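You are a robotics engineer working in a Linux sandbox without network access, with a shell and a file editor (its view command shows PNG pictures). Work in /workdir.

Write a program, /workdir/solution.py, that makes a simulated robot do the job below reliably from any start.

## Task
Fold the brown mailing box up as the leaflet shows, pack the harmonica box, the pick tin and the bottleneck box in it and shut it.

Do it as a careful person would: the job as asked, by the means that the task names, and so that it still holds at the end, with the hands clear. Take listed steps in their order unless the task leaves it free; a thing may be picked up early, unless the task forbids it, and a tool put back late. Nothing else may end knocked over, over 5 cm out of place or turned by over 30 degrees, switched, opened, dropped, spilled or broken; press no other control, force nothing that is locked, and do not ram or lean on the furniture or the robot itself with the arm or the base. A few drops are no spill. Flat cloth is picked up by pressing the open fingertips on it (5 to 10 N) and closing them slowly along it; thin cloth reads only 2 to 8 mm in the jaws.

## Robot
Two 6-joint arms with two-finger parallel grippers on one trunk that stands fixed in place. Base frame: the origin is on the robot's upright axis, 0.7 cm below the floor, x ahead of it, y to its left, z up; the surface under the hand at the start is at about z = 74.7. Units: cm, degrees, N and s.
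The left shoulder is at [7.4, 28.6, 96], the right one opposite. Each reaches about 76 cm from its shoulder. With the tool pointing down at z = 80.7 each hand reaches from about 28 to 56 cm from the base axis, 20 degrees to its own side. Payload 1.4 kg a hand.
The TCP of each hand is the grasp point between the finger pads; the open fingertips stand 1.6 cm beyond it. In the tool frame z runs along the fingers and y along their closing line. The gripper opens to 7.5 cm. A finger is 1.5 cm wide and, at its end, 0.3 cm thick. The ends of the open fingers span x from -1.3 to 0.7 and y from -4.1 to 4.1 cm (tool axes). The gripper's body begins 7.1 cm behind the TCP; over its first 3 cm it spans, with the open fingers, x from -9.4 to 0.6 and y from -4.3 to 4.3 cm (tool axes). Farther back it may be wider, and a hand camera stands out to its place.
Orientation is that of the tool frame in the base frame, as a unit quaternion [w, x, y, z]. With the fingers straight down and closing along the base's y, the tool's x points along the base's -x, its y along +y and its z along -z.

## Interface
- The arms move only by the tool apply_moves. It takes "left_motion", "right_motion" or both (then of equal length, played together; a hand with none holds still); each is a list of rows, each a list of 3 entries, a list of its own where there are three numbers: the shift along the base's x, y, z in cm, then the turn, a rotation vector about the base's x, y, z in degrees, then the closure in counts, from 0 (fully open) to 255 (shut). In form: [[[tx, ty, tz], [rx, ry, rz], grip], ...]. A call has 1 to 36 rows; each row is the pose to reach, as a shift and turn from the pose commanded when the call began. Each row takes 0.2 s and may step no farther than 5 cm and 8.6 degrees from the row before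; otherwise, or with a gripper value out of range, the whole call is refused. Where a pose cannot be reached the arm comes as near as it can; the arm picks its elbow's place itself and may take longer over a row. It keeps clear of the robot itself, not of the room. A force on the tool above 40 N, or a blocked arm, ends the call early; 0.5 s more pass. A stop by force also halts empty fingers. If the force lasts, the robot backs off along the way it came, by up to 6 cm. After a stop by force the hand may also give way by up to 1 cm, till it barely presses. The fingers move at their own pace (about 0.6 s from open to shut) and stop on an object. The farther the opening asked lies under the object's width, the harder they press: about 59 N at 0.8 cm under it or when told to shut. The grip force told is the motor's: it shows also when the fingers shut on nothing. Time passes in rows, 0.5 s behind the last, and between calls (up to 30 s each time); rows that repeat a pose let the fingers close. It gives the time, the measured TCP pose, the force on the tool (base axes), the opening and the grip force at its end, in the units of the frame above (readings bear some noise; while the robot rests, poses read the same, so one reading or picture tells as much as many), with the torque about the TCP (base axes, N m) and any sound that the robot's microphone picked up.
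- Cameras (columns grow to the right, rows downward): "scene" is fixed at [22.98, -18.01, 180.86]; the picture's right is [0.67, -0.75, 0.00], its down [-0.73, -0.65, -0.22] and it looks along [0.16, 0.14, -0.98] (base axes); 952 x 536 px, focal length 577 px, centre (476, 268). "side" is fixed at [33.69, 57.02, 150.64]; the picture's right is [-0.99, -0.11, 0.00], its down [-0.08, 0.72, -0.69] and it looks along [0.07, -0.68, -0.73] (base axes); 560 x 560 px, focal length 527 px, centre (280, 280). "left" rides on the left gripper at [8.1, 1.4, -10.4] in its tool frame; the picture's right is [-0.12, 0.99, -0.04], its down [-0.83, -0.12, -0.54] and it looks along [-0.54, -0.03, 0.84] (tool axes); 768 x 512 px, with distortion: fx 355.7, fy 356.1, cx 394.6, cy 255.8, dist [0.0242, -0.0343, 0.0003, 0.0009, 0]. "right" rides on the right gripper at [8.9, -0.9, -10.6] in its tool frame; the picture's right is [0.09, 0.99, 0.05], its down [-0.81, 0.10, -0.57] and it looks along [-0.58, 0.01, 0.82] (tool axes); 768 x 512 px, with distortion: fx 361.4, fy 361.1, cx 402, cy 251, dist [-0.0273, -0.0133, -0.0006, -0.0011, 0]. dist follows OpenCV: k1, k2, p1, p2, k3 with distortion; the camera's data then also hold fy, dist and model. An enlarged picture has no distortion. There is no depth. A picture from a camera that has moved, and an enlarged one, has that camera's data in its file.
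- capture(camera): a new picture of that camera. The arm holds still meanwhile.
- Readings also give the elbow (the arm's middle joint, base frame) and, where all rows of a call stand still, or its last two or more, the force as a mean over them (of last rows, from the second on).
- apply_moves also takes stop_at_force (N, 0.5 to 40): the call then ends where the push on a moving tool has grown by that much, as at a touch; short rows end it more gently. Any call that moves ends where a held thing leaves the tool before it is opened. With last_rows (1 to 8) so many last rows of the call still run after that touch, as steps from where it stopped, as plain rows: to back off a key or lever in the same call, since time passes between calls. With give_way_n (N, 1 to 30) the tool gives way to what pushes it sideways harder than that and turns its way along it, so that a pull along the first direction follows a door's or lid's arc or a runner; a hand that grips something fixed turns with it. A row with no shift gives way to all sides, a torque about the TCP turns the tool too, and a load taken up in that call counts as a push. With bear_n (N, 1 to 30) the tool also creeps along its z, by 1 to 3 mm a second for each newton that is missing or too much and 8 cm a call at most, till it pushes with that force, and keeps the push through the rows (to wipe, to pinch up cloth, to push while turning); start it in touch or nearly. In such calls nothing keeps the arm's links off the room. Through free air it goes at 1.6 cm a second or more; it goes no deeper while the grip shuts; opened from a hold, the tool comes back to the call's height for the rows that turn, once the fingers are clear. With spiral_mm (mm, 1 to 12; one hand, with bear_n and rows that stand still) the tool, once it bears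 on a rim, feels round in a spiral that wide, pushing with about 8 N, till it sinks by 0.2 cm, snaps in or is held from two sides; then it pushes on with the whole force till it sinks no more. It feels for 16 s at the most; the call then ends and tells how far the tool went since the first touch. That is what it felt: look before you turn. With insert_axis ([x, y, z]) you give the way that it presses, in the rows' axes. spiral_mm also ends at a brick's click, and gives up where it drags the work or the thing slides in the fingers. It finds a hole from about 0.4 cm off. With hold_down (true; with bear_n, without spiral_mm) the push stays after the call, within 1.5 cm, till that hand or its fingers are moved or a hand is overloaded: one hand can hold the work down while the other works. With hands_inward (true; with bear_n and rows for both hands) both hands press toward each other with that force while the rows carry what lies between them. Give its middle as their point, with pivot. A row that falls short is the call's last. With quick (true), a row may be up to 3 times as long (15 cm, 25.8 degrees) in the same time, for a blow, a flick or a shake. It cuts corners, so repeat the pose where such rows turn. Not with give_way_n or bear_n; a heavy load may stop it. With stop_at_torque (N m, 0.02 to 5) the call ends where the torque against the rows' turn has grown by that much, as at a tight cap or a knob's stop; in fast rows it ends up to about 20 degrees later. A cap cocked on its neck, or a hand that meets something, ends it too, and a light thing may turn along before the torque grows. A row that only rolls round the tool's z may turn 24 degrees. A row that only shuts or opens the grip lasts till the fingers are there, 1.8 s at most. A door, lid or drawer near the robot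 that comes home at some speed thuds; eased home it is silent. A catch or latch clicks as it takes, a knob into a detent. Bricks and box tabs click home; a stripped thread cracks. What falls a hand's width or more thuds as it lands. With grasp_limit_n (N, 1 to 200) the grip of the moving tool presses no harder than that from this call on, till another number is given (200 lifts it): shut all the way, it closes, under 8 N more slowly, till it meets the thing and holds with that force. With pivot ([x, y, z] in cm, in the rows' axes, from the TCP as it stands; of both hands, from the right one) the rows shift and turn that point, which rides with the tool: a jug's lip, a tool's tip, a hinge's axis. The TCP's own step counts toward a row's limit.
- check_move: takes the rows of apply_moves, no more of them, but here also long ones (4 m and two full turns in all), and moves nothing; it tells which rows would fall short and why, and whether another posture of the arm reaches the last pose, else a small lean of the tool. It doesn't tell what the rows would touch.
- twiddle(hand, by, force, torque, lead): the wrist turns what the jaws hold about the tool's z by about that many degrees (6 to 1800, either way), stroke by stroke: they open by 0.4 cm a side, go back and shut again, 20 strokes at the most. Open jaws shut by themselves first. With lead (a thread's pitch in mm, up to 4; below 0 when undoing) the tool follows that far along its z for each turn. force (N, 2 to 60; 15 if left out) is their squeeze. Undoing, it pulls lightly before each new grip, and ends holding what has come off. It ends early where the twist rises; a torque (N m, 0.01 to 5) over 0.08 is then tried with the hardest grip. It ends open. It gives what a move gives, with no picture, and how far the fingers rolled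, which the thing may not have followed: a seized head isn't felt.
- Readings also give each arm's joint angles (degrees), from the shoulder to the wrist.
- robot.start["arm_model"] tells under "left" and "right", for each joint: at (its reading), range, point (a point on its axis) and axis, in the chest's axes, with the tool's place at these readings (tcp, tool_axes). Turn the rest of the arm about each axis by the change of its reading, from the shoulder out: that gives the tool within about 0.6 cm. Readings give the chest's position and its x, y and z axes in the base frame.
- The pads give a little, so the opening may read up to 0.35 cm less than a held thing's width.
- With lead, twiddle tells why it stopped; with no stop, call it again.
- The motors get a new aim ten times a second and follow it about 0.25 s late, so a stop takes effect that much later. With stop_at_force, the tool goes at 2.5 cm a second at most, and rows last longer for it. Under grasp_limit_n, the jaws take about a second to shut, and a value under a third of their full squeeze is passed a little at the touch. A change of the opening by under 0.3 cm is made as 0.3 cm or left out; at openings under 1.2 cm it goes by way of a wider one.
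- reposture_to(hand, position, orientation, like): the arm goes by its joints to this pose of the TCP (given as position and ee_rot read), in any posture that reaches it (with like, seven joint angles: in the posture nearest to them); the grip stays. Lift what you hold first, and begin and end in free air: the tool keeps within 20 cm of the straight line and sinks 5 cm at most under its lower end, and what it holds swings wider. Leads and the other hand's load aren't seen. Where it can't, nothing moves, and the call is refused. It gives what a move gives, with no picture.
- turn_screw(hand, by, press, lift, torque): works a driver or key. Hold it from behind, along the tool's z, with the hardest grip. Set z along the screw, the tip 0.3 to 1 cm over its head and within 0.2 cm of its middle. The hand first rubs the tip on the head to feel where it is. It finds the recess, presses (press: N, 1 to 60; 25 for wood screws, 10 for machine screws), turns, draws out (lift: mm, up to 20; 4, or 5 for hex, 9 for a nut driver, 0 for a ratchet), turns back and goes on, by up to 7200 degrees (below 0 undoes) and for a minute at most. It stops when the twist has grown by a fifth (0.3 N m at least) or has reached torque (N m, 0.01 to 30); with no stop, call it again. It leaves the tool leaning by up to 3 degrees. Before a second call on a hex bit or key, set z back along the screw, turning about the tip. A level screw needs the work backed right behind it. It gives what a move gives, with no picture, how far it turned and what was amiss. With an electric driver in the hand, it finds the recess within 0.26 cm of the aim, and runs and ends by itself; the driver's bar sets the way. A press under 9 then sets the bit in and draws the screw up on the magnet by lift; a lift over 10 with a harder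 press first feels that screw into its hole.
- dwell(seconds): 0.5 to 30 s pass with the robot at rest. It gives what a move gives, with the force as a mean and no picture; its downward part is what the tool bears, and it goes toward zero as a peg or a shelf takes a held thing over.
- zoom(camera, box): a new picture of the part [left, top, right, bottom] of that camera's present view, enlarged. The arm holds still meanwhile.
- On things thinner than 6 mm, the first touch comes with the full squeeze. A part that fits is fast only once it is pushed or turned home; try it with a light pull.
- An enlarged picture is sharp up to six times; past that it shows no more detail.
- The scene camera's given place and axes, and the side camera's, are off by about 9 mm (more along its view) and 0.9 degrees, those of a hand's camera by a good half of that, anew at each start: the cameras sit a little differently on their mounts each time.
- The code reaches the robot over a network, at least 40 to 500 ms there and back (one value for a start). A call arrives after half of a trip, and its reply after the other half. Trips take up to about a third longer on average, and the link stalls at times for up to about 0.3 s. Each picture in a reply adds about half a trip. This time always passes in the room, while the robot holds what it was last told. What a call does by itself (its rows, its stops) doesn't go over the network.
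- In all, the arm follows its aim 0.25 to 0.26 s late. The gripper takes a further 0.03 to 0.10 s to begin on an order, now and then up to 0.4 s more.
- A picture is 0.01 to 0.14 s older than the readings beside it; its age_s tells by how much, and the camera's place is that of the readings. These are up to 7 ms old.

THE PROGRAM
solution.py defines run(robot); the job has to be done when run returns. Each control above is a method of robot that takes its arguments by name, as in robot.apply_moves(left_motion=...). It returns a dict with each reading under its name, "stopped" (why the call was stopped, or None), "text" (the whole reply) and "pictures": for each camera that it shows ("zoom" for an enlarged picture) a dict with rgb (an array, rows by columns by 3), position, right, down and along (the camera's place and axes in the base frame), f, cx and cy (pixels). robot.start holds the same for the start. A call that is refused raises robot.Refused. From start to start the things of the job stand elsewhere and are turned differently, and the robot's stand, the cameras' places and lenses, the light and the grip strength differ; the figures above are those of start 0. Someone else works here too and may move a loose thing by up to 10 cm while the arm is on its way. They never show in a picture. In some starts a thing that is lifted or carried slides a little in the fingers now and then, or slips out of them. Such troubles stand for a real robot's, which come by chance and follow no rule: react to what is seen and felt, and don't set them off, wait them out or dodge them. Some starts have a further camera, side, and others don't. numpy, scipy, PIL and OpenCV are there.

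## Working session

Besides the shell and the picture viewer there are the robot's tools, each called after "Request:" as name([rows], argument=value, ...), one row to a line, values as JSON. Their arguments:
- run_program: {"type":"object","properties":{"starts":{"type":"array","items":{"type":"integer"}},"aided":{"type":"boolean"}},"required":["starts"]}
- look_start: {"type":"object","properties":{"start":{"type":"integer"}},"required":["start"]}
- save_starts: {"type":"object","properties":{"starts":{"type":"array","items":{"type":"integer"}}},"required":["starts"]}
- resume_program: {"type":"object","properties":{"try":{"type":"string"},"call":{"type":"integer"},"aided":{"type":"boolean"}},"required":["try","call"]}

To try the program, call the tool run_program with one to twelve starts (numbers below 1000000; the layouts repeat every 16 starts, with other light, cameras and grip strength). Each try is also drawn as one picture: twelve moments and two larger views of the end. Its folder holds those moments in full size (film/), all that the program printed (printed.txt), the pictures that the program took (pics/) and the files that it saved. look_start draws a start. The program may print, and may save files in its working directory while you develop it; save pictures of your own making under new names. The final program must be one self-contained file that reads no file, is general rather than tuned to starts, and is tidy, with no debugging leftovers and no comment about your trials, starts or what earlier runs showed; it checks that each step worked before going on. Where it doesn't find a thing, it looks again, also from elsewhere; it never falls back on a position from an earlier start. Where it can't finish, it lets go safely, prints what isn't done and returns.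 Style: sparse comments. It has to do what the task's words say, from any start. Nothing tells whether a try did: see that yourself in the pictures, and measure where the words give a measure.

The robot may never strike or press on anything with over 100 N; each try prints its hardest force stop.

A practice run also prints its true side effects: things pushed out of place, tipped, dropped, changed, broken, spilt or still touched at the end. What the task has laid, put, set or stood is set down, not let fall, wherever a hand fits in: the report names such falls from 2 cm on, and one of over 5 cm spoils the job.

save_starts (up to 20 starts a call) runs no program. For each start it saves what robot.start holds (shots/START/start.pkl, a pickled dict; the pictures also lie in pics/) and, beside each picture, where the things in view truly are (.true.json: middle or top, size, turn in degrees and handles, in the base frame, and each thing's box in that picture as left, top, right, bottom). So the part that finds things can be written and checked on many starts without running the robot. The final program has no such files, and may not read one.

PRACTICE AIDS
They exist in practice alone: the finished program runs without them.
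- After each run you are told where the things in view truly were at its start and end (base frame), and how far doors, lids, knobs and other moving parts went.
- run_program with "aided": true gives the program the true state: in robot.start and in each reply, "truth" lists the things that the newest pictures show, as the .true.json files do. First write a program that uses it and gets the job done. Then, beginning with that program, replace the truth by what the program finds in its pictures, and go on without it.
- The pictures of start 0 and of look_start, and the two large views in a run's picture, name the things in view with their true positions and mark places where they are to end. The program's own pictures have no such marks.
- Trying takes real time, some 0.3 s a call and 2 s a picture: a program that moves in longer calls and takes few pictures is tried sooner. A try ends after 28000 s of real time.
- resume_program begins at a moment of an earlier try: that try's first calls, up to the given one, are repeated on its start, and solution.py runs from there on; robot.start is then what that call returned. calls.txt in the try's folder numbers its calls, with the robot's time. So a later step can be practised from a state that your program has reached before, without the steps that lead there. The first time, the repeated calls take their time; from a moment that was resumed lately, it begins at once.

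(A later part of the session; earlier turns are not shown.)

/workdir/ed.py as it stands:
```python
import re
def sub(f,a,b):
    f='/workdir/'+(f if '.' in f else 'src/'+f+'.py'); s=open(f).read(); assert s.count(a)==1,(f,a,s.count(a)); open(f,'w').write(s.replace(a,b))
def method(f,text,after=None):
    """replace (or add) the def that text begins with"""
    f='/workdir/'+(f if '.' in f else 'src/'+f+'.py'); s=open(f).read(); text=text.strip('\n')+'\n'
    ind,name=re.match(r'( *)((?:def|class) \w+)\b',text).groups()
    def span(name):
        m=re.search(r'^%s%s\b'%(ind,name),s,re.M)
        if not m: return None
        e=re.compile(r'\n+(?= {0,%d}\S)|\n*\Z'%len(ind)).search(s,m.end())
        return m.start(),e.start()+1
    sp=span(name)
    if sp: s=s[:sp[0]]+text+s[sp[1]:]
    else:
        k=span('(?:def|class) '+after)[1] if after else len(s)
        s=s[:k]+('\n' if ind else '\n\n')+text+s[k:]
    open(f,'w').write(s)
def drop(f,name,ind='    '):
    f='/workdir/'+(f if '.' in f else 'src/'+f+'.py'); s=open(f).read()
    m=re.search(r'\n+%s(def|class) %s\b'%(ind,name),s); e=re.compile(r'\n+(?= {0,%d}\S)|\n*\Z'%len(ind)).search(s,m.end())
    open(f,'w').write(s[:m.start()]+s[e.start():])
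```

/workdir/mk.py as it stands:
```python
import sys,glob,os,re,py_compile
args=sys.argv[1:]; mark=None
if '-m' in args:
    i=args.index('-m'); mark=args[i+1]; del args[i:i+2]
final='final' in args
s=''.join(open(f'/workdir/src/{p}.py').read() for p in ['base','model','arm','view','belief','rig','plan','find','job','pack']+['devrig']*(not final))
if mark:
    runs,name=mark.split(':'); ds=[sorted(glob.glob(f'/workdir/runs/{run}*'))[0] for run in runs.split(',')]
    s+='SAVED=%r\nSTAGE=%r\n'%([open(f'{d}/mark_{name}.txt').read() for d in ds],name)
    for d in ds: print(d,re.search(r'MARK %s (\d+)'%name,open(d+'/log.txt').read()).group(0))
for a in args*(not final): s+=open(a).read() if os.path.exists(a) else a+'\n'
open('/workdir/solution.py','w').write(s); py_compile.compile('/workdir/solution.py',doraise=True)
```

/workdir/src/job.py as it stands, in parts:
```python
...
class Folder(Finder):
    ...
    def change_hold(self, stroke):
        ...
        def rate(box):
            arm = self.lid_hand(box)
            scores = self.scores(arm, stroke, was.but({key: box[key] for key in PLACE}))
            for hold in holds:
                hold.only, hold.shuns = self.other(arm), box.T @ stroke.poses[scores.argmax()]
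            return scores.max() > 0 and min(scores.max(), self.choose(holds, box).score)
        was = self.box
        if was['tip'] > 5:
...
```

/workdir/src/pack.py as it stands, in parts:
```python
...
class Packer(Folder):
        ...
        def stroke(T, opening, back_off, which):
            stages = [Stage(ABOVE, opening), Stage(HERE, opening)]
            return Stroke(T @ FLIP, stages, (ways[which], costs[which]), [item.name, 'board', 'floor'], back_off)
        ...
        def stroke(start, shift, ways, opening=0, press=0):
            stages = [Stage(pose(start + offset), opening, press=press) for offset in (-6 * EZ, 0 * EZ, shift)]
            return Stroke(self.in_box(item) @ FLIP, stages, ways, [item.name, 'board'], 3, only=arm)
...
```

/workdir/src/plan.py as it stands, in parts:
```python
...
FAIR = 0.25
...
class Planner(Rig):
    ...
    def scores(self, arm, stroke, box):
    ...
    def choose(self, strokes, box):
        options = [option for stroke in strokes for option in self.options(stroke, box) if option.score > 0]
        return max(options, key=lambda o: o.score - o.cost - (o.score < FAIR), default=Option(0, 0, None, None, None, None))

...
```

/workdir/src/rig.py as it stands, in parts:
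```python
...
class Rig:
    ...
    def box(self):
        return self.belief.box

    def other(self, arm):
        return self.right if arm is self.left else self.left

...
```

```bash
cd /workdir && cat src/base.py src/rig.py src/belief.py
```

```text
"""Folds a card mailing box from its flat blank, packs three things into it and shuts it."""
import collections
import contextlib
import copy
import itertools
import re

import cv2
import numpy as np
from numpy.linalg import inv, norm
from scipy.fft import fft2, ifft2
from scipy.sparse.csgraph import dijkstra
from scipy.spatial import KDTree
from scipy.spatial.distance import cdist
from scipy.spatial.transform import Rotation

EX, EY, EZ = np.eye(3)


class Trouble(Exception):
    """A step that can't be finished."""


class Mishap(Trouble):
    """A stroke that was cut short and may be tried again."""


def V(*values):
    return np.array(values, float)


def unit(v):
    return np.asarray(v, float) / np.linalg.norm(v, axis=-1, keepdims=True)


def dot(a, b):
    return (a * b).sum(-1)


def sind(a):
    return np.sin(np.radians(a))


def cosd(a):
    return np.cos(np.radians(a))


def heading(a):
    return V(cosd(a), sind(a))


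def atand(y, x):
    return np.degrees(np.arctan2(y, x))


def wrap(a, period=360):
    return (a + period / 2) % period - period / 2


def from_rotvec(v):
    return Rotation.from_rotvec(np.radians(v)).as_matrix()


def rotvec(R):
    return np.degrees(Rotation.from_matrix(R).as_rotvec())


def rot(axis, degrees):
    return cv2.Rodrigues(unit(axis) * np.radians(degrees))[0]


def frame(z, x):
    z = unit(z)
    x = unit(np.asarray(x, float) - z * np.dot(x, z))
    return np.column_stack([x, np.cross(z, x), z])


def pose(p=(0, 0, 0), R=np.eye(3)):
    T = np.zeros(np.shape(R)[:-2] + (4, 4))
    T[..., :3, :3], T[..., :3, 3], T[..., 3, 3] = R, p, 1
    return T


def split(T):
    return T[..., :3, 3], T[..., :3, :3]


def moved(T, points):
    return points @ np.swapaxes(T[..., :3, :3], -1, -2) + T[..., None, :3, 3]


def shifted(x=0.0, y=0.0, z=0.0):
    return pose((x, y, z))


def turned(axis, degrees):
    return pose(R=rot(axis, degrees))


def lying(x, y, z, yaw):
    return pose((x, y, z), rot(EZ, yaw))


def steps(first, last, step):
    return np.linspace(first, last, int(abs(last - first) / step + 1.99))


DOWN = frame(-EZ, -EX)


class Prism:
    """All that lies over the convex hull of some points, up to a height."""

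    def __init__(self, points, top=0.0, within=0.001):
        hull = cv2.approxPolyDP(cv2.convexHull(np.float32(points)[:, :2].copy()), within, True)[:, 0].astype(float)
        self.normals = unit((np.roll(hull, -1, 0) - hull)[:, ::-1] * [1, -1])
        self.offsets, self.top = dot(self.normals, hull), top

    def beside(self, P):
        return np.max([P[..., 0] * a + P[..., 1] * b - c for (a, b), c in zip(self.normals, self.offsets)], 0)

    def distance(self, P):
        return np.hypot(np.maximum(self.beside(P), 0), np.maximum(P[..., 2] - self.top, 0))


# ---------------------------------------------------------------- the robot

def find_fingertip(view, tip, R, y):
    """The picture point of the fingertip's corner that is expected at `y` along the closing line, or None."""
    centre = view.project(tip + R @ V(0.55, y, 0))
    up = unit(centre - view.project(tip + R @ V(0.6, y + 0.05 * np.sign(y), -1)))
    right, k, step = V(-up[1], up[0]), view.f[0] / np.linalg.norm(tip - view.p), 0.02
    a, b = np.arange(-1.8, 1.8, step), np.arange(1.8, -3, -step)
    red = view.sample(view.rgb, centre + k * (a[None, :, None] * right + b[:, None, None] * up)).max(2)
    dark = cv2.threshold(red, 0, 1, cv2.THRESH_BINARY_INV + cv2.THRESH_OTSU)[1]
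    dark = cv2.morphologyEx(dark, cv2.MORPH_OPEN, np.ones((11, 7), np.uint8))
    count, labels, stats, _ = cv2.connectedComponentsWithStats(dark)
    if count < 2:
        return None
    i = 1 + np.argmax(stats[1:, cv2.CC_STAT_AREA])
    finger, top = labels == i, stats[i, cv2.CC_STAT_TOP]
    if not 3 < top < len(b) - 55 or finger[top + 10].sum() * step > 0.75 or finger[top + 50].sum() * step > 1.6:
        return None
    return centre + k * ((a[0] + np.flatnonzero(finger[top + 4]).mean() * step) * right + (b[top] + step / 2) * up)


class Rig:
    clicks = 0

    def __init__(self, robot):
        self.robot = robot
        self.left, self.right = self.arms = [Arm(name, robot.start) for name in ('left', 'right')]
        self.fixed = {name: View(pic) for name, pic in robot.start['pictures'].items() if name in ('scene', 'side')}
        self.belief = Belief()
        for arm in self.arms:
            arm.error = self.belief.x[self.belief.part[arm.name + ' arm']]

    @property
    def box(self):
        return self.belief.box

    def other(self, arm):
        return self.right if arm is self.left else self.left

    def call(self, control, **arguments):
        reply = getattr(self.robot, control)(**arguments)
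        self.clicks += len(re.findall('heard:.*click', reply['text']))
        if 'left_position' in reply:
            for arm in self.arms:
                arm.read(reply)
        return reply

    def move(self, arm, path, step=3.0, turn=7.0, rest=0, resumes=4, **options):
        """Takes a hand through waypoints (pose, opening, push); what is left out or None stays."""
        now, rows = (arm.aim, arm.wanted_opening, arm.push), []
        for waypoint in path:
            goal = [old if new is None else new for new, old in itertools.zip_longest(waypoint, now)]
            shift = between(now[0], goal[0])
            asked = between(*(Posture(arm.side, T).pushing(push) for T, _, push in (now, goal)))
            count = int(max(norm(shift[3:]) / step, norm(shift[:3]) / turn, norm(asked[3:]) / 4.4, norm(asked[:3]) / 8,
                            norm((goal[2] - now[2])[:3]) / 4, 0.1) + 0.99)
            rows += [(nudged(now[0], shift * u), goal[1], now[2] + (goal[2] - now[2]) * u) for u in np.arange(1, count + 1) / count]
            now = goal
        rows += rows[-1:] * rest
        return all(self.play(arm, rows[i:i + 36], options, resumes) for i in range(0, len(rows), 36))

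    def play(self, arm, rows, options, resumes):
        wanted = [arm.as_read(T, push) for T, _, push in rows]
        poses = [Posture(arm.side, T).pushing(row[2]) for T, row in zip(wanted, rows)]
        motion = [[((T - arm.sent) @ V(*-TIP, 1))[:3].tolist(), rotvec((T @ inv(arm.sent))[:3, :3]).tolist(),
                   int(np.clip(round(255 * (1 - row[1] / FULL_OPENING)), 0, 255))] for T, row in zip(poses, rows)]
        reply = self.call('apply_moves', **{arm.name + '_motion': motion}, **options)
        short = re.search(r'row (\d+):.*?short by ([\d.]+) cm and ([\d.]+)', reply['text'])
        before, last = arm.sent, int(short.group(1)) - 1 if short else -1
        arm.wanted, (_, arm.wanted_opening, arm.push), arm.sent = wanted[last], rows[last], poses[last]
        if reply['stopped']:
            other = self.other(arm)
            held, push = other.aim, other.push
            for each in self.arms:
                each.wanted, each.sent, each.push, each.astray = each.reading, each.reading, NO_PUSH, True
            if not (resumes and re.search(r'left the tool|\(%s hand\)' % other.name, reply['text'])):
                return False
            row = re.search(r'stopped in row (\d+)', reply['text'])
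            return ((not push.any() or self.go(other, held, None, push))
                    and self.move(arm, rows[int(row.group(1)) - 1 if row else -1:], resumes=resumes - 1, **options))
        if short:
            back = between(poses[last], ([before] + poses)[last])
            back *= min(1, (float(short.group(2)) + float(short.group(3)) / 5) / (norm(back[3:]) + norm(back[:3]) / 5 + 0.01))
            arm.wanted, arm.sent, arm.astray = nudged(arm.wanted, back), nudged(arm.sent, back), True
        return norm(rows[last][0] - rows[-1][0]) < 0.5

    def go(self, arm, T=None, opening=None, push=None, **options):
        return self.move(arm, [(T, opening, push)], **options)

    def hold(self, seconds=8):
        self.call('dwell', seconds=seconds)

    def regain(self, arm):
        """After a stop the commanded pose is only roughly known; in free air this sets it anew."""
        if arm.astray:
            p, R = split(arm.sent @ pose(-TIP))
            try:
                self.call('reposture_to', hand=arm.name, position=p.tolist(), orientation=np.roll(Rotation.from_matrix(R).as_quat(), 1).tolist())
                arm.astray = False
            except self.robot.Refused:
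                pass

    def home_in(self, arm, T, within=0.15, tries=2):
        """Makes up for the joints' friction till the hand is where it should be."""
        for _ in range(tries):
            miss = T[:3, 3] - arm.tip
            if norm(miss) > within:
                self.go(arm, pose(miss * min(1, 1.5 / norm(miss))) @ arm.aim)

    def view(self, camera, centre=None, size=None):
        """A new picture, enlarged to `size` cm around `centre` if that is given, placed by the present estimate."""
        arm = {'left': self.left, 'right': self.right}.get(camera)
        if centre is None:
            view = View(self.call('capture', camera=camera)['pictures'][camera])
        else:
            whole = self.view(camera) if arm else self.fixed[camera]
            if not arm:
                whole.place(self.belief.x[self.belief.part[camera]].copy())
            half = min(whole.f[0] * size / 2 / np.linalg.norm(centre - whole.p), whole.h / 2 - 1)
            middle = np.clip(whole.project(centre), half, V(whole.w, whole.h) - half)
            part = [int(v) for v in (*(middle - half), *(middle + half))]
            view = View(self.call('zoom', camera=camera, box=part)['pictures']['zoom'])
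        return self.placed(view, camera)

    def placed(self, view, camera):
        arm = {'left': self.left, 'right': self.right}.get(camera)
        part = self.belief.part
        view.terms = np.zeros((6, len(self.belief.x)))
        if arm:
            posture = Posture(arm.side, arm.reading)
            J = posture.joint_effects() * JOINT_SCATTER
            view.pivot, view.scatter = posture.tip, J @ J.T + np.diag(np.repeat([0.1, 0.04], 3) ** 2)
            view.terms[:, part[camera + ' arm']] = posture.error_terms(arm.push)
            view.terms[:, part[camera]] = np.kron(np.eye(2), posture.R)
        else:
            view.terms[:, part[camera]] = np.eye(6)
            view.scatter = np.diag(np.repeat([0.015, 0.03], 3) ** 2)
        view.place(view.terms @ self.belief.x)
        for each in self.arms:
            T = each.pose
            for piece in hand_pieces(each.opening, each.camera)[:6 if each is arm else None]:
                view.hide(moved(T, piece), 0.25 if each is arm else 0.6)
            for a, b, radius in Posture(each.side, T).links() if each is not arm else []:
                view.hide(np.linspace(a, b, 6), radius + 0.5)
        return view

    def sight_fingers(self, arm):
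        """Learns from the fingertips in a hand's picture how its camera sits on the hand."""
        view = self.view(arm.name, arm.tip, 10)
        view.place(np.zeros(6))
        ys = [0.0] if arm.opening < 0.3 else [s * (arm.opening / 2 + 0.12) for s in (1, -1)]
        tip, R = split(arm.reading)
        found = [find_fingertip(view, tip, R, y) for y in ys]
        if any(uv is None for uv in found):
            return False
        corners = moved(arm.reading, np.array([(0.55, y, 0) for y in ys]))
        expected = view.project(corners)
        A = np.zeros((expected.size, len(self.belief.x)))
        for j, nudge in enumerate(np.kron(np.eye(2), R).T):
            view.place(0.05 * nudge)
            A[:, self.belief.part[arm.name].start + j] = (view.project(corners) - expected).ravel() / 0.05
        self.belief.measure(A, (np.array(found) - expected).ravel(), 0.003 * view.f[0])
        return True


class Fit:
    """Fits the box and the camera's shift to a view's edges; they are `mean` + `basis` @ x, with x of spread 1."""

    def __init__(self, view, mean, basis):
        rng = np.random.default_rng(0)
        self.x = np.zeros(basis.shape[1])
        for width, starts in ((1.0, 70), (1.0, 15), (0.5, 6), (0.2, 3), (0.05, 1), (0.0, 1)):
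            self.put(view, mean + basis @ self.x)
            lines = EdgeLines(view, self.box, basis, width)
            blurs = [lines.spread * b for b in (0.7, 0.5, 0.35, 0.35, 0.25, 0.18, 0.12, 0.08, 0.05, 0.05)]
            runs = [settle(lines, rng.normal(size=len(self.x)) * width * (j > 1), -self.x,
                           blurs[(0, 5, 2)[min(j, 2)]:]) for j in range(starts)]
            step, self.H, like, self.score = max(runs, key=lambda r: r[3])
            self.x = self.x + step
        self.put(view, mean + basis @ self.x)
        cut = lines.weight * (EDGE_CREASE[lines.k] == 0)
        self.support = float(cut @ like / (cut.sum() + 1e-6))
        self.good = self.support > (0.35 if self.score > 0 else SEEN) and cut @ like > 15

    def put(self, view, values):
        self.box = Box(zip(KEYS, values))
        view.place(values[len(KEYS):])


class Belief:
    """A Kalman estimate of the box, of both arms' errors and of where the cameras truly sit."""

    def __init__(self):
        mount, stand = np.r_[[0.4] * 3, [0.4] * 3], np.r_[[1.0] * 3, [0.9] * 3]
        parts = {'box': (0, np.full(len(KEYS), 0.1)), 'left arm': (ARM_ERROR, ARM_DOUBT), 'right arm': (ARM_ERROR, ARM_DOUBT),
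                 'left': (0, mount), 'right': (0, mount), 'scene': (0, stand), 'side': (0, stand)}
        ends = np.cumsum([len(doubt) for _, doubt in parts.values()])
        self.part = {name: slice(end - len(parts[name][1]), end) for name, end in zip(parts, ends)}
        self.x = np.concatenate([mean + 0 * doubt for mean, doubt in parts.values()])
        self.C = np.diag(np.concatenate([doubt for _, doubt in parts.values()]) ** 2)
        self.locked = set()

    @property
    def box(self):
        return Box(zip(KEYS, self.x))

    def expect(self, key, value, doubt):
        i = KEYS.index(key)
        self.C[i, :] = self.C[:, i] = 0
        self.x[i], self.C[i, i] = value, doubt ** 2

    def lock(self, angles):
        self.locked.update(angles)
        for name, angle in angles.items():
            self.expect(name, angle, 0.3)

    def loosen(self, keys, doubt):
        for i in map(KEYS.index, set(keys) - self.locked):
            self.C[i, i] += doubt ** 2

    def distrust(self, arm):
        part = self.part[arm.name + ' arm']
        self.C[part, part] += np.diag(ARM_DOUBT ** 2)

    def measure(self, A, values, noise):
        gain = self.C @ A.T @ np.linalg.inv(A @ self.C @ A.T + noise ** 2 * np.eye(len(A)))
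        self.x += gain @ (values - A @ self.x)
        self.C -= gain @ A @ self.C

    def prior(self, view):
        """Mean and basis of the box and the view's shift, and how the whole estimate follows them."""
        M = np.vstack([np.eye(len(self.x))[self.part['box']], view.terms])
        cov = M @ self.C @ M.T
        cov[-6:, -6:] += view.scatter
        basis = np.linalg.cholesky(cov + 1e-8 * np.eye(len(cov)))
        return M @ self.x, basis, np.linalg.solve(basis, M @ self.C).T

    def absorb(self, view):
        mean, basis, follow = self.prior(view)
        fit = Fit(view, mean, basis)
        if fit.good:
            self.x += follow @ fit.x
            self.C -= follow @ (np.eye(len(mean)) - np.linalg.inv(fit.H)) @ follow.T
        view.place((mean + basis @ fit.x * fit.good)[len(KEYS):])
        return fit

    def weigh(self, views, guesses):
        """Takes in views under the guess that explains them best. A guess is its odds and {key: (value, doubt)}.

        Tells the largest share of the box's edges that one of the views bears out.
        """
        outcomes = []
        for odds, guess in guesses:
            belief = copy.deepcopy(self)
            for key, (value, doubt) in guess.items():
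                belief.expect(key, value, doubt)
            fits = [belief.absorb(view) for view in views]
            outcomes.append((odds + sum(fit.score for fit in fits), belief, fits))
        _, best, fits = max(outcomes, key=lambda outcome: outcome[0])
        support = max(fit.support * fit.good for fit in fits)
        if support > SEEN:
            self.x[:], self.C = best.x, best.C
        return support
```

```bash
cd /workdir && cat src/find.py; cat dd; cat dry.py
```

```text
# ---------------------------------------------------------------- finding things

def level_grid(xs, ys, cell):
    return np.stack(np.meshgrid(np.arange(*xs, cell), np.arange(*ys, cell), 0, indexing='ij'), -1)[:, :, 0]


CELL = 0.4
GRID, PATCH = level_grid((0, 96), (-70, 70), CELL), level_grid((-10, 10), (-10, 10), 0.1)


def from_above(view, grid):
    """The view's tones at the grid's points, and which of them it shows."""
    uv = view.project(grid)
    return view.sample(view.tones, uv), view.shows(uv)


def edge_field(tones):
    """Squared gradients as complex numbers, so that an edge's two senses agree."""
    down, across = np.gradient(tones, axis=(0, 1))
    return ((down + 1j * across) ** 2).sum(-1)


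def morphed(image, how, cells):
    return cv2.morphologyEx(np.float32(image), how, cv2.getStructuringElement(cv2.MORPH_ELLIPSE, (2 * cells + 1,) * 2))


def blobs(mask, least):
    """A mask's connected parts, the largest first."""
    _, labels, stats, _ = cv2.connectedComponentsWithStats(np.uint8(mask))
    areas = stats[:, cv2.CC_STAT_AREA]
    return [labels == i for i in np.argsort(-areas) if i and areas[i] >= least]


def like_wood(tones, shows):
    """Where the picture is bright and warm, as the table and the card are."""
    return shows & (tones[..., 0] > np.percentile(tones[shows, 0], 70) - 0.7) & (tones[..., 1] + tones[..., 2] > 0.3)


def border(points, count):
    """Evenly spaced points round the convex hull of these, and the outward directions there."""
    hull = cv2.convexHull(np.float32(points[:, :2]))[:, 0]
    hull = np.vstack([hull, hull[:1]])
    ends = np.r_[0, np.cumsum(norm(np.diff(hull, axis=0), axis=1))]
    at = np.linspace(0, ends[-1], 2 * count + 1)[1::2]
    side = np.searchsorted(ends, at) - 1
    along = unit(hull[side + 1] - hull[side])
    return hull[side] + (at - ends[side])[:, None] * along, along[:, ::-1] * [1, -1]


def search(view, z, shapes, within):
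    """For each shape, given as border points and directions: how well the edges match it at best, and after which shift."""
    tones, shows = from_above(view, GRID + z * EZ)
    edges = edge_field(tones)
    edges *= shows * morphed(like_wood(tones, shows), cv2.MORPH_DILATE, 2) / (cv2.dilate(np.abs(edges), np.ones((5, 5))) + 0.025 ** 2)
    waves = np.stack(np.meshgrid(*map(np.fft.fftfreq, shows.shape), indexing='ij'), -1)
    edges = fft2(edges) * (np.exp(-40 * dot(waves, waves)) - np.exp(-300 * dot(waves, waves)))
    shifts = waves.reshape(-1, 2) * shows.shape * CELL
    for P, along in shapes:
        here, on = (view.on_level(view.project(Q), z) for Q in (P, P + 0.1 * along))
        template, way = np.zeros(shows.shape, complex), (on - here) @ [10j, -10, 0]
        np.add.at(template, tuple((np.rint((here - GRID[0, 0]) / CELL).astype(int)[:, :2] % shows.shape).T), way ** 2 / (abs(way) + 0.01))
        match = ifft2(edges * fft2(template).conj()).real.ravel() * (norm(shifts, axis=1) < within)
        yield match.max(), shifts[match.argmax()]


class Item:
    """A thing told by its colour. `T` is at the middle of its foot, with x along it."""

    def __init__(self, name, size, colour):
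        self.name, self.size, self.colour, self.round = name, V(*size), np.float32([0, *colour]), size[0] == size[1]
        ring = heading(np.arange(0, 360, 30)).T if self.round else itertools.product((-1, 1), repeat=2)
        self.corners = np.array([(x / 2, y / 2, z) for x, y in ring for z in (0, 1)]) * size
        self.coloured = np.maximum(self.corners, V(-99, -99, 0.6 * size[2] * self.round))
        self.T = self.prism = None

    @property
    def place(self):
        return self.T[:3, 3]

    def lay(self, T):
        self.T, self.prism = T, Prism(moved(T, self.corners), T[2, 3] + self.size[2])

    def match(self, view, near, grid, odds=0):
        """The best pose on the grid, after how well (1 at most) edges follow its outline and the colour falls off across them."""
        def at(image, offsets):
            return np.array([np.roll(image, -k, (0, 1)) for k in np.rint(offsets / cell).astype(int)])
        level, cell = near[2] + 0.6 * self.size[2], norm(grid[0, 1] - grid[0, 0])
        tones, shows = from_above(view, grid * [1, 1, 0] + level * EZ)
        tones = cv2.GaussianBlur(tones, (0, 0), 0.2 / cell)
        likeness, edges = np.where(shows, tones @ self.colour, np.nan), edge_field(tones)
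        edges /= np.abs(edges) + (0.09 * cell) ** 2
        best = -np.inf, None
        for yaw in [0] if self.round else np.arange(0, 180, 22.5 * cell):
            P, out = border(view.on_level(view.project(moved(lying(*near, yaw), self.coloured)), level) - near, 32)
            falls = np.tanh((at(likeness, P - 0.45 * out) - at(likeness, P + 0.45 * out)) / 0.2)
            fits = (at(edges, P) * np.complex64(out @ [1, -1j])[:, None, None] ** 2).real * (0.65 + 0.35 * falls)
            scores = cv2.GaussianBlur(np.nansum(fits, 0) / np.maximum(np.isfinite(fits).sum(0), 24), (0, 0), 0.2 / cell)
            i = np.unravel_index(np.argmax(scores + odds), scores.shape)
            best = max(best, ((scores + odds)[i], lying(*grid[i][:2], near[2], yaw)), key=lambda found: found[0])
        return best


VANTAGES = ((0.3, 0, 12), (0.3, 60, 9), (0.7, -50, 7))
UNCHANGED = ((0, {}),)


class Finder(Planner):
    def __init__(self, robot):
        super().__init__(robot)
        self.board = Item('board', (24.8, 14, 0.9), (-0.8, -0.8))
        self.items = [Item('harmonica box', (11, 3.45, 2.5), (-0.3, -1)), Item('pick tin', (5.25, 5.25, 2.2), (1, -0.3)),
                      Item('bottleneck box', (7.2, 3, 3), (-0.6, 1))]
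        self.table, self.clutter, self.contents, self.outcomes = None, [], {}, UNCHANGED
        for key, value, doubt in (('x', 38, 20), ('y', 10, 20), ('z', 74.2, 1.2)):
            self.belief.expect(key, value, doubt)

    @property
    def things(self):
        return {**dict(enumerate(self.clutter)), **{item.name: item.prism for item in self.items + [self.board] if item.prism}}

    def survey(self):
        """Finds the blank, learns the arms' and cameras' errors from it, and maps what else is on the table."""
        for arm in self.arms:
            self.park(arm)
        overview = self.view('scene')
        self.find_blank()
        self.map_table(overview)
        for arm in (self.right, self.left):
            for vantage, opening in enumerate((FULL_OPENING, 0, 0)):
                self.overlook(arm, self.box.at(0, 3, 0), vantage, opening)
                if vantage < 2:
                    self.sight_fingers(arm)
                if not self.look([arm.name]):
                    self.review(arm)
            self.park(arm)
        self.look(self.fixed)
        self.map_table(overview)
        for item in sorted(self.items, key=lambda item: not item.round):
            self.find(item)
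        self.find_board(overview)

    def overlook(self, arm, point, vantage, opening=None):
        """Brings a hand's camera over a point, or as near as is easy."""
        slant, roll, height = VANTAGES[vantage]
        out = unit((point - V(6, 30 * arm.side, 0)) * [1, 1, 0])
        shifts = np.array(block(range(-24, 13, 2), range(-20, 21, 4), range(0, 21, 4)))
        poses = pose(point + height * EZ + shifts, np.tile(frame(slant * out - EZ, rot(EZ, roll) @ -out), (len(shifts), 1, 1)))
        hand = hand_at(arm, poses, FULL_OPENING)
        scores = np.min([2 * arm.ease(poses), room(hand, self.box) / 3, self.clear_of_things(hand) / 3], 0)
        self.travel(arm, poses[np.argmax(np.minimum(scores, 1) - norm(shifts, axis=1) / 100)], opening)

    def vantages(self, points, arm=None):
        """Cameras to look with: as things stand, and then after bringing a free hand over each of these points."""
        yield [*self.fixed, *([arm.name] if arm else [])]
        for vantage, point in itertools.product(range(len(VANTAGES)), points):
            arm = self.left if point[1] > 0 else self.right
            with contextlib.suppress(Mishap):
                self.park(self.other(arm))
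                self.overlook(arm, point, vantage)
            yield [*self.fixed, arm.name]

    def whereabouts(self, view, box, turns, within):
        """Where a wide search of a view finds the box, as changes of x, y and yaw, the best first."""
        shapes = [box.but({'yaw': box['yaw'] + turn}).edges(view.p, True)[1:3] for turn in turns]
        scores, shifts = map(np.array, zip(*search(view, box['z'], shapes, within)))
        peaks = (scores >= np.roll(scores, 1)) & (scores >= np.roll(scores, -1))
        return [V(*shifts[i], turns[i]) for i in np.argsort(-scores) if peaks[i]]

    def look(self, cameras, outcomes=UNCHANGED, within=0):
        """Updates the estimate from new pictures, if they bear out one of the outcomes here or `within` so many cm."""
        box = self.box.but(outcomes[0][1])
        views = [self.view(camera, *((box.at(0, 6, 2), max(60, 44 + 1.6 * within)) if camera in self.fixed else ())) for camera in cameras]
        turns, count = (range(-180, 180, 3), 6) if within > 20 else (range(-36, 37, 3), 2)
        places = [(0, {})]
        for view in views[:len(cameras) - (len(cameras) > len(self.fixed))] if within else []:
            for rank, change in enumerate(self.whereabouts(view, box, turns, within)[:count]):
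                if norm(change / [1, 1, 3]) < 1.5:
                    break
                places += [(-5 - rank, {key: (box[key] + by, doubt) for key, by, doubt in zip(PLACE, change, (2, 2, 3))})]
        guesses = [(odds + more, {**{name: (angle, 6) for name, angle in angles.items()}, **place})
                   for odds, angles in outcomes for more, place in places]
        return self.belief.weigh(views, guesses) > SEEN

    def find_blank(self):
        if not any(self.look(cameras, within=30) or cameras[-1] not in self.fixed and self.look(cameras[-1:], within=30)
                   for cameras in self.vantages([V(34, y, self.box['z'] + 12) for y in (10, -10)])):
            raise Trouble('the blank is not to be seen')

    def expect(self, angles, *others):
        """Notes what the coming stroke should do to the creases. It may fall short, or end in one of the other ways."""
        box = self.box
        self.outcomes = [(odds, {name: box[name] + share * (angle - box[name]) for name, angle in angles.items()})
                         for share, odds in ((1, 0), (0.7, -3), (0.35, -3), (0, -2))] + [(-3, other) for other in others]

    def review(self, arm, slid=0.7):
        """Looks what a stroke has done, and where the box lies now."""
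        self.belief.loosen(['x', 'y'], slid)
        self.belief.loosen(['yaw'], 3 * slid)
        self.belief.loosen([key for key in KEYS[4:] if abs(self.box[key]) > 5], 1.5)
        if not self.look([*self.fixed, arm.name], self.outcomes, 14):
            raise Mishap('the box is not as expected')
        self.outcomes = UNCHANGED

    def map_table(self, view):
        box = self.box
        view.place(view.terms @ self.belief.x)
        tones, shows = from_above(view, GRID + box['z'] * EZ)
        wood = blobs(morphed(like_wood(tones, shows), cv2.MORPH_OPEN, 3), 0)[0]
        wood &= np.min(list(box.distances(GRID + box['z'] * EZ).values()), 0) > 1
        self.table = Prism(GRID[wood], box['z'], 0.6)
        darker = (tones < np.median(tones[wood], 0) - V(0.35, 0.2, 0)).all(-1)
        self.clutter = [Prism(GRID[part], box['z'] + 12, 1) for part in blobs(morphed(shows & darker, cv2.MORPH_OPEN, 3), 500)
                        if np.mean(self.table.beside(GRID[part]) < 0) > 0.4]

    def find_board(self, view):
        middle = np.median([item.place for item in self.items], 0)
        self.board.lay(self.board.match(view, V(*middle[:2], self.box['z']), GRID, -norm((GRID - middle)[..., :2], axis=-1) / 40)[1])

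    def odds(self):
        """Nought on the grid where a thing can lie, and far less elsewhere."""
        return -9.0 * np.any([GRID[..., 0] < 18] + [prism.beside(GRID) < 1 for prism in self.clutter], 0)

    def ground(self, point):
        """The point of the box's floor, the board or the table at that place."""
        box = self.box
        inside = PANELS['floor'].beside(inv(box.T) @ V(*point, 1)) < 0
        on_board = not self.board.prism or self.board.prism.beside(point) < 0
        return V(*point[:2], box['z'] + (2 * HALF_CARD if inside else self.board.size[2] * on_board))

    def spot(self, item, near, cameras):
        """Looks for a thing, most of all near that place, and tells whether it was seen."""
        found = []
        for camera in cameras:
            view = self.view(camera, *((near, 70) if camera in self.fixed else ()))
            for name, F in self.box.frames().items():
                if np.prod(moved(inv(F), np.array([view.p, near + EZ]))[:, 2]) < 0:
                    view.hide(moved(F, PANELS[name].outline @ np.eye(2, 3)), 0.3)
            away = norm((GRID - near)[..., :2], axis=-1)
            place = self.ground(item.match(view, self.ground(near), GRID, self.odds() - away / 100)[1][:3, 3])
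            score, T = item.match(view, place, PATCH + place)
            score -= norm(place - near) / 200
            found += [(score + 0.2 * (camera not in self.fixed), T)] if score > 0.54 else []
        if found:
            item.lay(max(found, key=lambda pair: pair[0])[1])
        return bool(found)

    def find(self, item, arm=None):
        near = next((other.place for other in [item] + self.items if other.T is not None), V(58, -10, self.box['z']))
        if not any(self.spot(item, near, cameras) for cameras in self.vantages([near, self.box.at(0, 0, 3)], arm)):
            raise Trouble('the %s is not to be seen' % item.name)
#!/bin/bash
cd /workdir; a=(); b=(); i=0; for k in "$@"; do if ((i++%2)); then b+=($k); else a+=($k); fi; done
./py dry.py "${a[@]}" > tmp/a.txt & ./py dry.py "${b[@]}" > tmp/b.txt; wait; cat tmp/a.txt tmp/b.txt | sort -k2 -n | sed 's/cameras scene side; //; s/break_crease/bc/g; s/fold_ear //g; s/fold_wings/end/g'
"""Kinematic dry run on a layout: no pictures, strokes do what is expected. 100*k+layout jitters the layout."""
import sys,os,pickle,json,glob,types
from dev import *
os.makedirs('/workdir/tmp/dry',exist_ok=True); os.chdir('/workdir/tmp/dry')
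class Fake:
    Refused=OSError
    def __init__(s,k):
        s.seed=k//100; k%=100
        s.start=pickle.load(open(f'/workdir/shots/{k}/start.pkl','rb')); s.k=k
        s.start['truth']=[t for f in glob.glob(f'/workdir/shots/{k}/**/*.true.json',recursive=True) for t in json.load(open(f))['things']]
class Dry(Job):
    rows=0; loud=False
    def log(s,*a): print(*a,end='\n' if s.loud or 'why' in a[0] else '; ')
    def call(s,*a,**k): return {'text':'','stopped':None}
    def play(s,arm,rows,options,resumes):
        rows=[(arm.as_read(T,p),o,p) for T,o,p in rows]
        prev=arm.sent
        for T,_,push in rows:
            P=Posture(arm.side,T).pushing(push); d=between(prev@pose(-TIP),P@pose(-TIP)); prev=P; s.rows+=1
            if norm(d[3:])>5 or norm(d[:3])>8.6: s.log('LONG ROW',s.tag,d)
            if arm.ease(P)<-0.3: s.log('TIGHT',s.tag,'%.2f'%arm.ease(P),Posture(arm.side,P).q.round()); break
        arm.wanted,arm.wanted_opening,arm.push=rows[-1]; arm.reading=arm.wanted; arm.sent=Posture(arm.side,arm.wanted).pushing(arm.push); s.rows+=4
        arm.opening=max(arm.wanted_opening,s.width if s.tag.startswith('pack ') else 0.3)
        return True
    def survey(s):
        T=truebox(s.truth)
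        for k in STATE[:4]: s.belief.expect(k,T[k],0.1)
        v=s.placed(s.fixed['scene'],'scene'); s.belief.weigh([v],[(0,{})]); s.map_table(v)
        for it in s.items: t=s.truth[it.name]; it.lay(lying(*t['centre'][:2],t['foot_top_z'][0],t['yaw']))
        s.find_board(v); mid=np.mean([it.place for it in s.items],0); d=(mid-s.board.place)*[1,1,0]
        if norm(d)>3.5: s.log('BOARD OFF',d)
        if s.robot.seed:
            r=np.random.default_rng(s.robot.seed*100+s.robot.k); a=r.uniform(-12,12); M=lying(r.uniform(-3,3),r.uniform(-8,8),0,0)@lying(35,0,0,a)@shifted(-35)
            for it in s.items+[s.board]: it.lay(M@it.T@turned(EZ,r.uniform(0,180)*(it.name[:3]=='bot')))
            for p in s.clutter+[s.table]: p.normals=p.normals@M[:2,:2].T; p.offsets=p.offsets+p.normals@M[:2,3]
            s.belief.x[:2]=(M@s.box.T)[:2,3]; s.belief.x[3]+=a
        s.log('at %.0f,%.0f,%.0f'%tuple(s.belief.x[[0,1,3]]))
        for a in s.arms: s.park(a)
    def look(s,*a,**k): return 1
    def spot(s,item,*a,**k):
        item.lay(pose(s.ground(item.place),item.T[:3,:3])); return True
    def mark(s,name): pass
    def state(s,*a): return ''
    def recover(s):
        s.bad=s.__dict__.get('bad',0)+1
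        if s.bad>2: raise Trouble('too many')
        super().recover()
    def seat_tabs(s,w): w.go(spot(-0.33,1.7),1,NO_PUSH); s.clicks=1
    def review(s,arm,*a,**k):
        for n,v in s.outcomes[0][1].items(): s.belief.expect(n,v-(3 if s.tag.startswith(('stand','overbend S')) else 0),1)
        s.outcomes=UNCHANGED
    def change_hold(s,st): s.log('REGRIP'); super().change_hold(st)
    def carry(s,goal):
        h=s.holder; tag=s.tag; super().carry(goal); s.log('%s->%.0f,%.0f,%.0f%s'%(tag,s.box['x'],s.box['y'],s.box['yaw'],'H'*bool(h)))
    def set_hands(s,o):
        if o.score<FAIR: s.log('LOW %s %.2f'%(s.tag,o.score))
        return Plain.set_hands(s,o)
    def begin(s,*strokes,**k):
        try: return super().begin(*strokes,**k)
        except Trouble as e:
            if s.loud:
                for st in strokes: why(s,st)
            raise
    def pack(s,item,o,*a):
        s.width=item.size[1]; s.log('%s %s t%.0f %.2f'%(item.name[:4],o.arm.name[0],np.degrees(np.arccos(o.grip[2,2])),o.score)); super().pack(item,o,*a)
    def approach(s,item,o): s.last=o; s.it=item,item.T; return super().approach(item,o)
    def draw(s,items):
        super().draw(items); item,was=s.it; st=s.last.stroke.stages[1]; s.log(('DRAG ' if st.opening else 'HOOK ')+item.name[:4],'%.2f'%s.last.score,'a%.0f'%np.degrees(np.arcsin(s.last.grip[2,1])))
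        if not st.opening and not item.round: item.lay(pose((was[:3,3]+item.place)/2,rot(EZ,np.sign(st.T[0,3]*st.T[1,3])*250/item.size[0])@was[:3,:3]))
if __name__=='__main__':
  for k in sys.argv[1:]:
    if k=='-v': Dry.loud=True; continue
    print('==',k,end=': '); g=Dry(Fake(int(k))); t=time.time()
    try:
        for n in STAGES: getattr(g,n)()
    except Trouble as e: pass
    print('t=%.0f cpu=%.0f'%(g.rows*.2,time.time()-t),flush=True)
```

```bash
cd /workdir && cat > tmp/e.py <<'EOF'
from ed import *
sub('job',"""            for hold in holds:
                hold.only, hold.shuns = self.other(arm), box.T @ stroke.poses[scores.argmax()]
            return scores.max() > 0 and min(scores.max(), self.choose(holds, box).score)
""","""            for shuns, most in ((box.T @ stroke.poses[scores.argmax()], 1), (None, 1.3 * FAIR)):
                for hold in holds:
                    hold.only, hold.shuns = self.other(arm), shuns
                score = scores.max() > 0 and min(scores.max(), self.choose(holds, box).score, most)
                if score > FAIR:
                    break
            return score
""")
EOF
./py tmp/e.py; time ./dd 3 303 503 1003 1303 1 101 11
```

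```text
== 1: at 27,15,173; overbend S-->39,6,173; BE-->37,3,173; raise_back->37,9,173H; bc W+->35,3,193H; end->37,3,183H; harm l t40 0.56; pick r t30 0.63; bott r t20 1.00; t=624 cpu=17
== 3: at 27,21,-179; overbend S-->31,9,-189; bc S+->33,15,-199; BE+->41,30,-209; roll_front->33,9,-189; bc FL->33,21,-189H; REGRIP; carry 33,-6,11->33,-6,11; change_hold->33,-6,11; LOW bc W+ 0.16; overbend W+->33,-6,1H; harm r t16 1.00; pick r t30 0.69; bott l t20 1.00; t=708 cpu=35
== 11: at 25,19,-179; overbend S-->35,4,-179; bc S+->39,4,-189; raise_back->35,10,-189H; overbend W-->39,7,-189H; bc W+->35,1,-169H; LOW bc W+ 0.23; overbend W+->41,16,-189H; end->39,7,-189H; harm l t30 0.17; pick l t30 0.69; bott l t30 1.00; t=628 cpu=19
== 101: at 23,18,184; overbend S-->37,6,184; raise_back->37,15,174H; bc W+->35,6,194H; end->37,6,184H; harm l t20 0.97; pick l t40 0.62; bott l t30 1.00; t=587 cpu=14
== 303: at 30,27,-186; overbend S-->32,12,-196; bc S+->34,18,-206; BE+->44,33,-216; roll_front->34,12,-196; lift_back->32,24,-186; REGRIP; LOW bc FL 0.00;    MISHAP bc FL no hand reaches; ; REGRIP; LOW bc FL 0.00;    MISHAP bc FL no hand reaches; ; REGRIP; LOW bc FL 0.00; TROUBLE bc FL Trouble('too many'); t=470 cpu=16
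== 503: at 27,25,-181; overbend S-->29,10,-181; bc S+->35,22,-201; BE+->45,34,-221; LOW BE+ 0.24; BE-->37,31,-201; REGRIP; change_hold->29,10,-181; bc FL->29,19,-181H; bc W-->29,10,-181H; overbend W-->31,25,-181H; REGRIP; carry 29,-5,-1->29,-5,-1; change_hold->29,-5,-1; overbend W+->27,1,-21H; end->31,-5,-1H; harm r t16 1.00; pick l t15 0.85; bott l t16 0.52; t=757 cpu=44
== 1003: at 29,22,-186; overbend S-->33,13,-196; bc S+->33,13,-206; BE+->45,34,-216; roll_front->33,7,-196; lift_back->27,25,-176; REGRIP; LOW bc FL 0.00;    MISHAP bc FL no hand reaches; ; REGRIP; LOW bc FL 0.00;    MISHAP bc FL no hand reaches; ; REGRIP; LOW bc FL 0.00; TROUBLE bc FL Trouble('too many'); t=466 cpu=16
== 1303: at 24,14,-175; overbend S-->30,8,-185; bc S+->34,17,-205; BE+->40,41,-195; roll_front->32,11,-195; carry 32,-1,-355->32,-1,-355; lift_back->32,-1,-355; REGRIP; change_hold->28,-4,-365; bc W-->28,-1,-385H; end->32,-4,-355H; harm r t10 0.91; pick r t15 0.89; bott r t30 1.00; t=681 cpu=20
real	1m53.641s
user	2m40.283s
sys	0m18.211s
```

```bash
cd /workdir && python3 mk.py NOSIDE=2 && rm -rf old/src_088 && cp -r src old/src_088 && tail -5 solution.py && cat src/devrig.py
```

```text
        R=np.array([room(hand_at(arm,st.poses[:,i],s.opening),box.but(s.angles),s.floor,st.held) for i,s in enumerate(st.stages[:1]+st.stages)]).T+0.5
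        C=np.array([g.clear_of_things(hand_at(arm,P[:,i],s.opening),st.held) for i,s in enumerate(st.stages[:1]+st.stages)]).T/1.5
        i=np.argmax(np.min([E,R,C],0).min(1))
        g.log('  why',arm.name,'x%.0f t%.0f'%(st.grips[i][0,3],atand(st.grips[i][0,2],st.grips[i][2,2])),'ease',E[i].round(1),'room',R[i].round(1),'things',C[i].round(1),'q',Posture(arm.side,P[i,np.argmin(E[i])]).q.round())
NOSIDE=2


import pickle, time, base64, zlib
np.set_printoptions(suppress=True, precision=2, linewidth=220)
TR={'left side':'side-','right side':'side+','left front ear':'front ear-','right front ear':'front ear+','left back ear':'back ear-','right back ear':'back ear+','front wall':'front','wall top':'top','inner wall':'inner','back wall':'back','lid':'lid','left lid wing':'wing-','right lid wing':'wing+','lid flap':'flap'}
AB={'side-':'S-','side+':'S+','front ear-':'FE-','front ear+':'FE+','back ear-':'BE-','back ear+':'BE+','front':'F','top':'T','inner':'I','back':'B','lid':'L','wing-':'W-','wing+':'W+','flap':'FL'}
def truebox(T):
    b=T['base']; B=Box(x=b['centre'][0],y=b['centre'][1],z=(b['centre'][2]+sum(b['foot_top_z']))/3-0.15,yaw=b['yaw'])
    for k,v in TR.items():
        if k in T: B[v]=T[k]['now']
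    if b['tilt']>6 and B['back']>6:
        t=B['tip']=b['tilt']; B['x'],B['y'],_=B.at(0,-9.15*(1-cosd(t)),0); B['z']-=9.15*sind(t)
    return B
def draw(view,box,col=(0,255,0),im=None,r=20):
    if im is None: im=view.rgb[:,:,::-1].copy()
    k,P,*_=box.edges(view.p); UV=view.project(P)
    for kk,uv,ok in zip(k,UV,view.shows(UV)):
        if ok: cv2.circle(im,(int(uv[0]*16),int(uv[1]*16)),r,col if not EDGE_CREASE[kk] else (255,128,0),-1,cv2.LINE_AA,4)
    return im
SAVED=STAGE=UNTIL=None; NOSIDE=False; VERBOSE=()
STAGES=['survey','fold_sides','fold_ears','fold_front','fold_back','fold_wings','pack_all','shut_lid']
import io,traceback
Plain=Job
LAST=[0,0]; _weigh=Belief.weigh
def weigh(b,views,guesses):
    LAST[:]=_weigh(b,views,guesses),guesses; return LAST[0]
Belief.weigh=weigh
class Job(Plain):
    verbose=False
    def __init__(self, robot):
        self.truth={}; self.n=0; self.shots=[]; self.t=0; self.tag=''; self.fresh=set(); self.chosen=''
        self.robot=robot
        if not SAVED: super().__init__(robot)
        else:
            class U(pickle.Unpickler):
                def persistent_load(s,k): return self if k=='self' else globals()[k]
            self.__dict__.update(min((U(io.BytesIO(zlib.decompress(base64.b64decode(s)))).load() for s in SAVED),key=lambda d:sum(norm((a.reading@pose(-TIP))[:3,3]-robot.start[a.name+'_position']) for a in d['arms'])+abs(d['t']-robot.start['t'])))
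            for a in self.arms: a.error=self.belief.x[self.belief.part[a.name+' arm']]
        if NOSIDE is True or NOSIDE==2 and not SAVED and round(self.fixed['scene'].p0[0]*100)%2: self.fixed.pop('side',None)
        self.log('cameras',*self.fixed)
        self.note(robot.start)
    def mark(self,name):
        self.call('dwell',seconds=0.5)
        for v in self.fixed.values(): v.rgb=v.tones=v.free=None
        class P(pickle.Pickler):
            def persistent_id(s,o): return 'self' if o is self else o.__name__ if isinstance(o,type) and globals().get(o.__name__) is o and o.__module__==__name__ else None
        f=io.BytesIO(); P(f).dump({k:v for k,v in self.__dict__.items() if k not in('robot','shots','views','reply')})
        open('mark_%s.txt'%name,'w').write(base64.b64encode(zlib.compress(f.getvalue())).decode())
        self.log('MARK',name,self.n,'t=%.0f'%self.t)
    def log(self,*a):
        with open('log.txt','a') as f: print(*a,file=f)
    def note(self,r):
        self.t=r.get('t',self.t); self.reply=r
        for t in r.get('truth') or []:
            k=t['name'].replace('brown mailing box','').strip() or 'base'; self.truth[k]=t; self.fresh.add(TR.get(k,k))
    def call(self,control,**kw):
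        self.n+=1
        if control=='apply_moves': self.fresh=set()
        r=super().call(control,**kw); self.note(r)
        if control not in('zoom','capture','check_move'):
            extra=[l for l in r['text'].split('\n') if not re.match(r'(None|stops so|t:|left_|right_|chest|left joints|right joints)',l)]
            if extra: self.log('   !! [%d]'%self.n,self.tag,re.sub(r'\(the readings.*|out of reach, app.*?can:','',' / '.join(extra)))
        return r
    def play(self,arm,rows,options,*a):
        ok=super().play(arm,rows,options,*a); r=self.reply
        with open('moves.pkl','ab') as f: pickle.dump(dict(n=self.n,ok=ok,side=arm.side,sent=arm.sent,rows=rows,read=arm.reading,F=r[arm.name+'_contact_force'],Fm=arm.force,M=r[arm.name+'_moment'],tag=self.tag,w=arm.opening),f)
        with open('long.txt','a') as f: print(self.state(),file=f)
        if self.tag.split(' ')[0] in VERBOSE and not self.__dict__.get('travelling'): self.snap()
        return ok
    def travel(self,*a,**k):
        self.travelling=True
        try: super().travel(*a,**k)
        finally: self.travelling=False
    def view(self,camera,*a):
        v=super().view(camera,*a); v.n,v.cam=self.n,camera; self.__dict__.setdefault('views',[]).append(v); del self.views[:-6]
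        return v
    def keep(self,view,im=None):
        cv2.imwrite('v%04d.jpg'%view.n,view.rgb[:,:,::-1] if im is None else im,[1,85])
        self.shots.append(dict(n=view.n,cam=view.cam,tag=self.tag))
        pickle.dump(self.shots,open('shots.pkl','wb'))
    def packview(self,v):
        return dict(view={a:b for a,b in v.__dict__.items() if a not in('rgb','tones','free')},rgb=cv2.imencode('.jpg',v.rgb,[1,97,cv2.IMWRITE_JPEG_SAMPLING_FACTOR,0x111111])[1],free=cv2.imencode('.png',v.free)[1])
    def look(self,cameras,*a,**k):
        before=(self.belief.x.copy(),self.belief.C.copy())
        ok=super().look(cameras,*a,**k); vs=self.views[-len(cameras):]; s,guesses=LAST
        for v in vs: self.keep(v,draw(v,self.box))
        pickle.dump(dict(views=[self.packview(v) for v in vs],before=before,truth=self.truth,fresh=self.fresh,a=[guesses],tag=self.tag,s=s),open('f%04d.pkl'%self.n,'wb'))
        if s<0.55 and len(cameras)>1 or s<0.55 and 'scene' in cameras: self.log('   [%d] %s %s %.2f'%(self.n,self.tag,'+'.join(c[:2] for c in cameras),s))
        return ok
    def spot(self,item,near,cameras):
        ok=super().spot(item,near,cameras); vs=self.views[-len(cameras):]; t=self.truth.get(item.name)
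        for v in vs:
            im=v.rgb[:,:,::-1].copy()
            if ok: cv2.polylines(im,[cv2.convexHull(np.int32(v.project(moved(item.T,item.corners))))],True,(0,255,0),1)
            self.keep(v,im)
        pickle.dump(dict(views=[self.packview(v) for v in vs],near=near,item=item.name,truth=self.truth,x=self.belief.x),open('i%04d.pkl'%self.n,'wb'))
        self.log('   [%d] spot %s %s'%(self.n,item.name[:4],'+'.join(c[:2] for c in cameras)),'LOST' if not ok else item.place.round(1),*([] if not(ok and t) else ['err',(item.place-V(*t['centre'][:2],t['foot_top_z'][0])).round(1),'' if item.round else '%+.0f'%wrap(atand(item.T[1,0],item.T[0,0])-t['yaw'],180),'TILT%d'%t['tilt'] if t['tilt']>3 else '']))
        return ok
    def snap(self,size=44,at=(0,3,3)):
        self.keep(self.view('side' if 'side' in self.fixed else 'scene',min((a.tip for a in self.arms if not a.holding and not (a.push==HOLD).all()),key=lambda p:norm(p-self.box.at(0,5,0))),30))
    def review(self,*a,**k):
        r=super().review(*a,**k); self.log(self.state(True)); return r
    def set_hands(self,o):
        if o.score<0.5: self.log('   set %s %.2f'%(self.tag,o.score),o.arm and o.arm.name)
        return super().set_hands(o)
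    def recover(self):
        self.log('   MISHAP',self.tag,sys.exc_info()[1]); super().recover(); self.log(self.state(True))
    def state(self,review=False):
        b=self.box; f=lambda v,d:'['+' '.join('%.*f'%(d,x) for x in v)+']'
        T=truebox(self.truth) if 'base' in self.truth else b; key='was%d'%review
        was=self.__dict__.get(key,Box()); self.__dict__[key]=dict(T)
        d=[wrap(b[k]-T[k]) for k in STATE[:4]]; s=''
        if max(abs(wrap(T[k]-was[k])) for k in STATE)>1: s+='box %.1f %.1f %.0f '%(T['x'],T['y'],T['yaw'])+('tilt%d '%self.truth['base']['tilt'] if 'base' in self.truth and self.truth['base']['tilt'] else '')
        if (np.abs(d)>[.5,.5,.35,2]).any(): s+='ERR(%+.1f %+.1f %+.1f %+.0f) '%tuple(d)
        wrong=lambda k: review and k in self.fresh and abs(b[k]-T[k])>5 and k not in('top','inner')
        s+=' '.join('%s=%.0f%s'%(AB[k],T[k],'(%.0f)'%b[k] if wrong(k) else '') for k in AB if abs(T[k]-was[k])>1.5 or wrong(k))
        if not review: s+=''.join(' | %s%s F%s w%.1f'%(a.name[0].upper(),f((inv(b.T)@a.pose)[:3,3],1),f(a.force@b.T[:3,:3],0),a.opening) for a in self.arms if a.tip[2]<b['z']+20 and not (a.push==HOLD).all())
        return '[%d] %s: %s'%(self.n,self.tag,s)
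import sys
def tagged(name):
    def f(self,*a,**k):
        if name in STAGES and not (STAGES.index(STAGE) if STAGE else -1)<STAGES.index(name)<=(STAGES.index(UNTIL) if UNTIL else 9): return
        old=self.tag; self.tag=' '.join([name]+[AB.get(v,v) if isinstance(v,str) else v.name[:4] if isinstance(v,Item) else '%.0f,%.0f,%.0f'%(v['x'],v['y'],v['yaw']) for v in (a[0][-1:] if name=='carry' else a[:1]) if isinstance(v,(str,Item,Box))])
        try: r=getattr(Plain,name)(self,*a,**k)
        except Exception as e:
            if name in STAGES: self.log('TROUBLE',self.tag,repr(e),*([] if isinstance(e,Trouble) else traceback.format_exc().split('\n')[-7:-2]))
            raise
        if name in STAGES: self.mark(name)
        self.tag=old; return r
    setattr(Job,name,f)
for _n in STAGES+'break_crease stand_up overbend carry fold_ear lift_front roll_front lift_back raise_back lay_lid shut pack draw press_front tuck change_hold'.split(): tagged(_n)
def why(g,st,box=None):
    box=box or g.box
    for arm in [a for a in g.arms if not a.holding and st.only in (None,a)]:
        P=box.T@st.poses; E=arm.ease(P)
        R=np.array([room(hand_at(arm,st.poses[:,i],s.opening),box.but(s.angles),s.floor,st.held) for i,s in enumerate(st.stages[:1]+st.stages)]).T+0.5
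        C=np.array([g.clear_of_things(hand_at(arm,P[:,i],s.opening),st.held) for i,s in enumerate(st.stages[:1]+st.stages)]).T/1.5
        i=np.argmax(np.min([E,R,C],0).min(1))
        g.log('  why',arm.name,'x%.0f t%.0f'%(st.grips[i][0,3],atand(st.grips[i][0,2],st.grips[i][2,2])),'ease',E[i].round(1),'room',R[i].round(1),'things',C[i].round(1),'q',Posture(arm.side,P[i,np.argmin(E[i])]).q.round())
```

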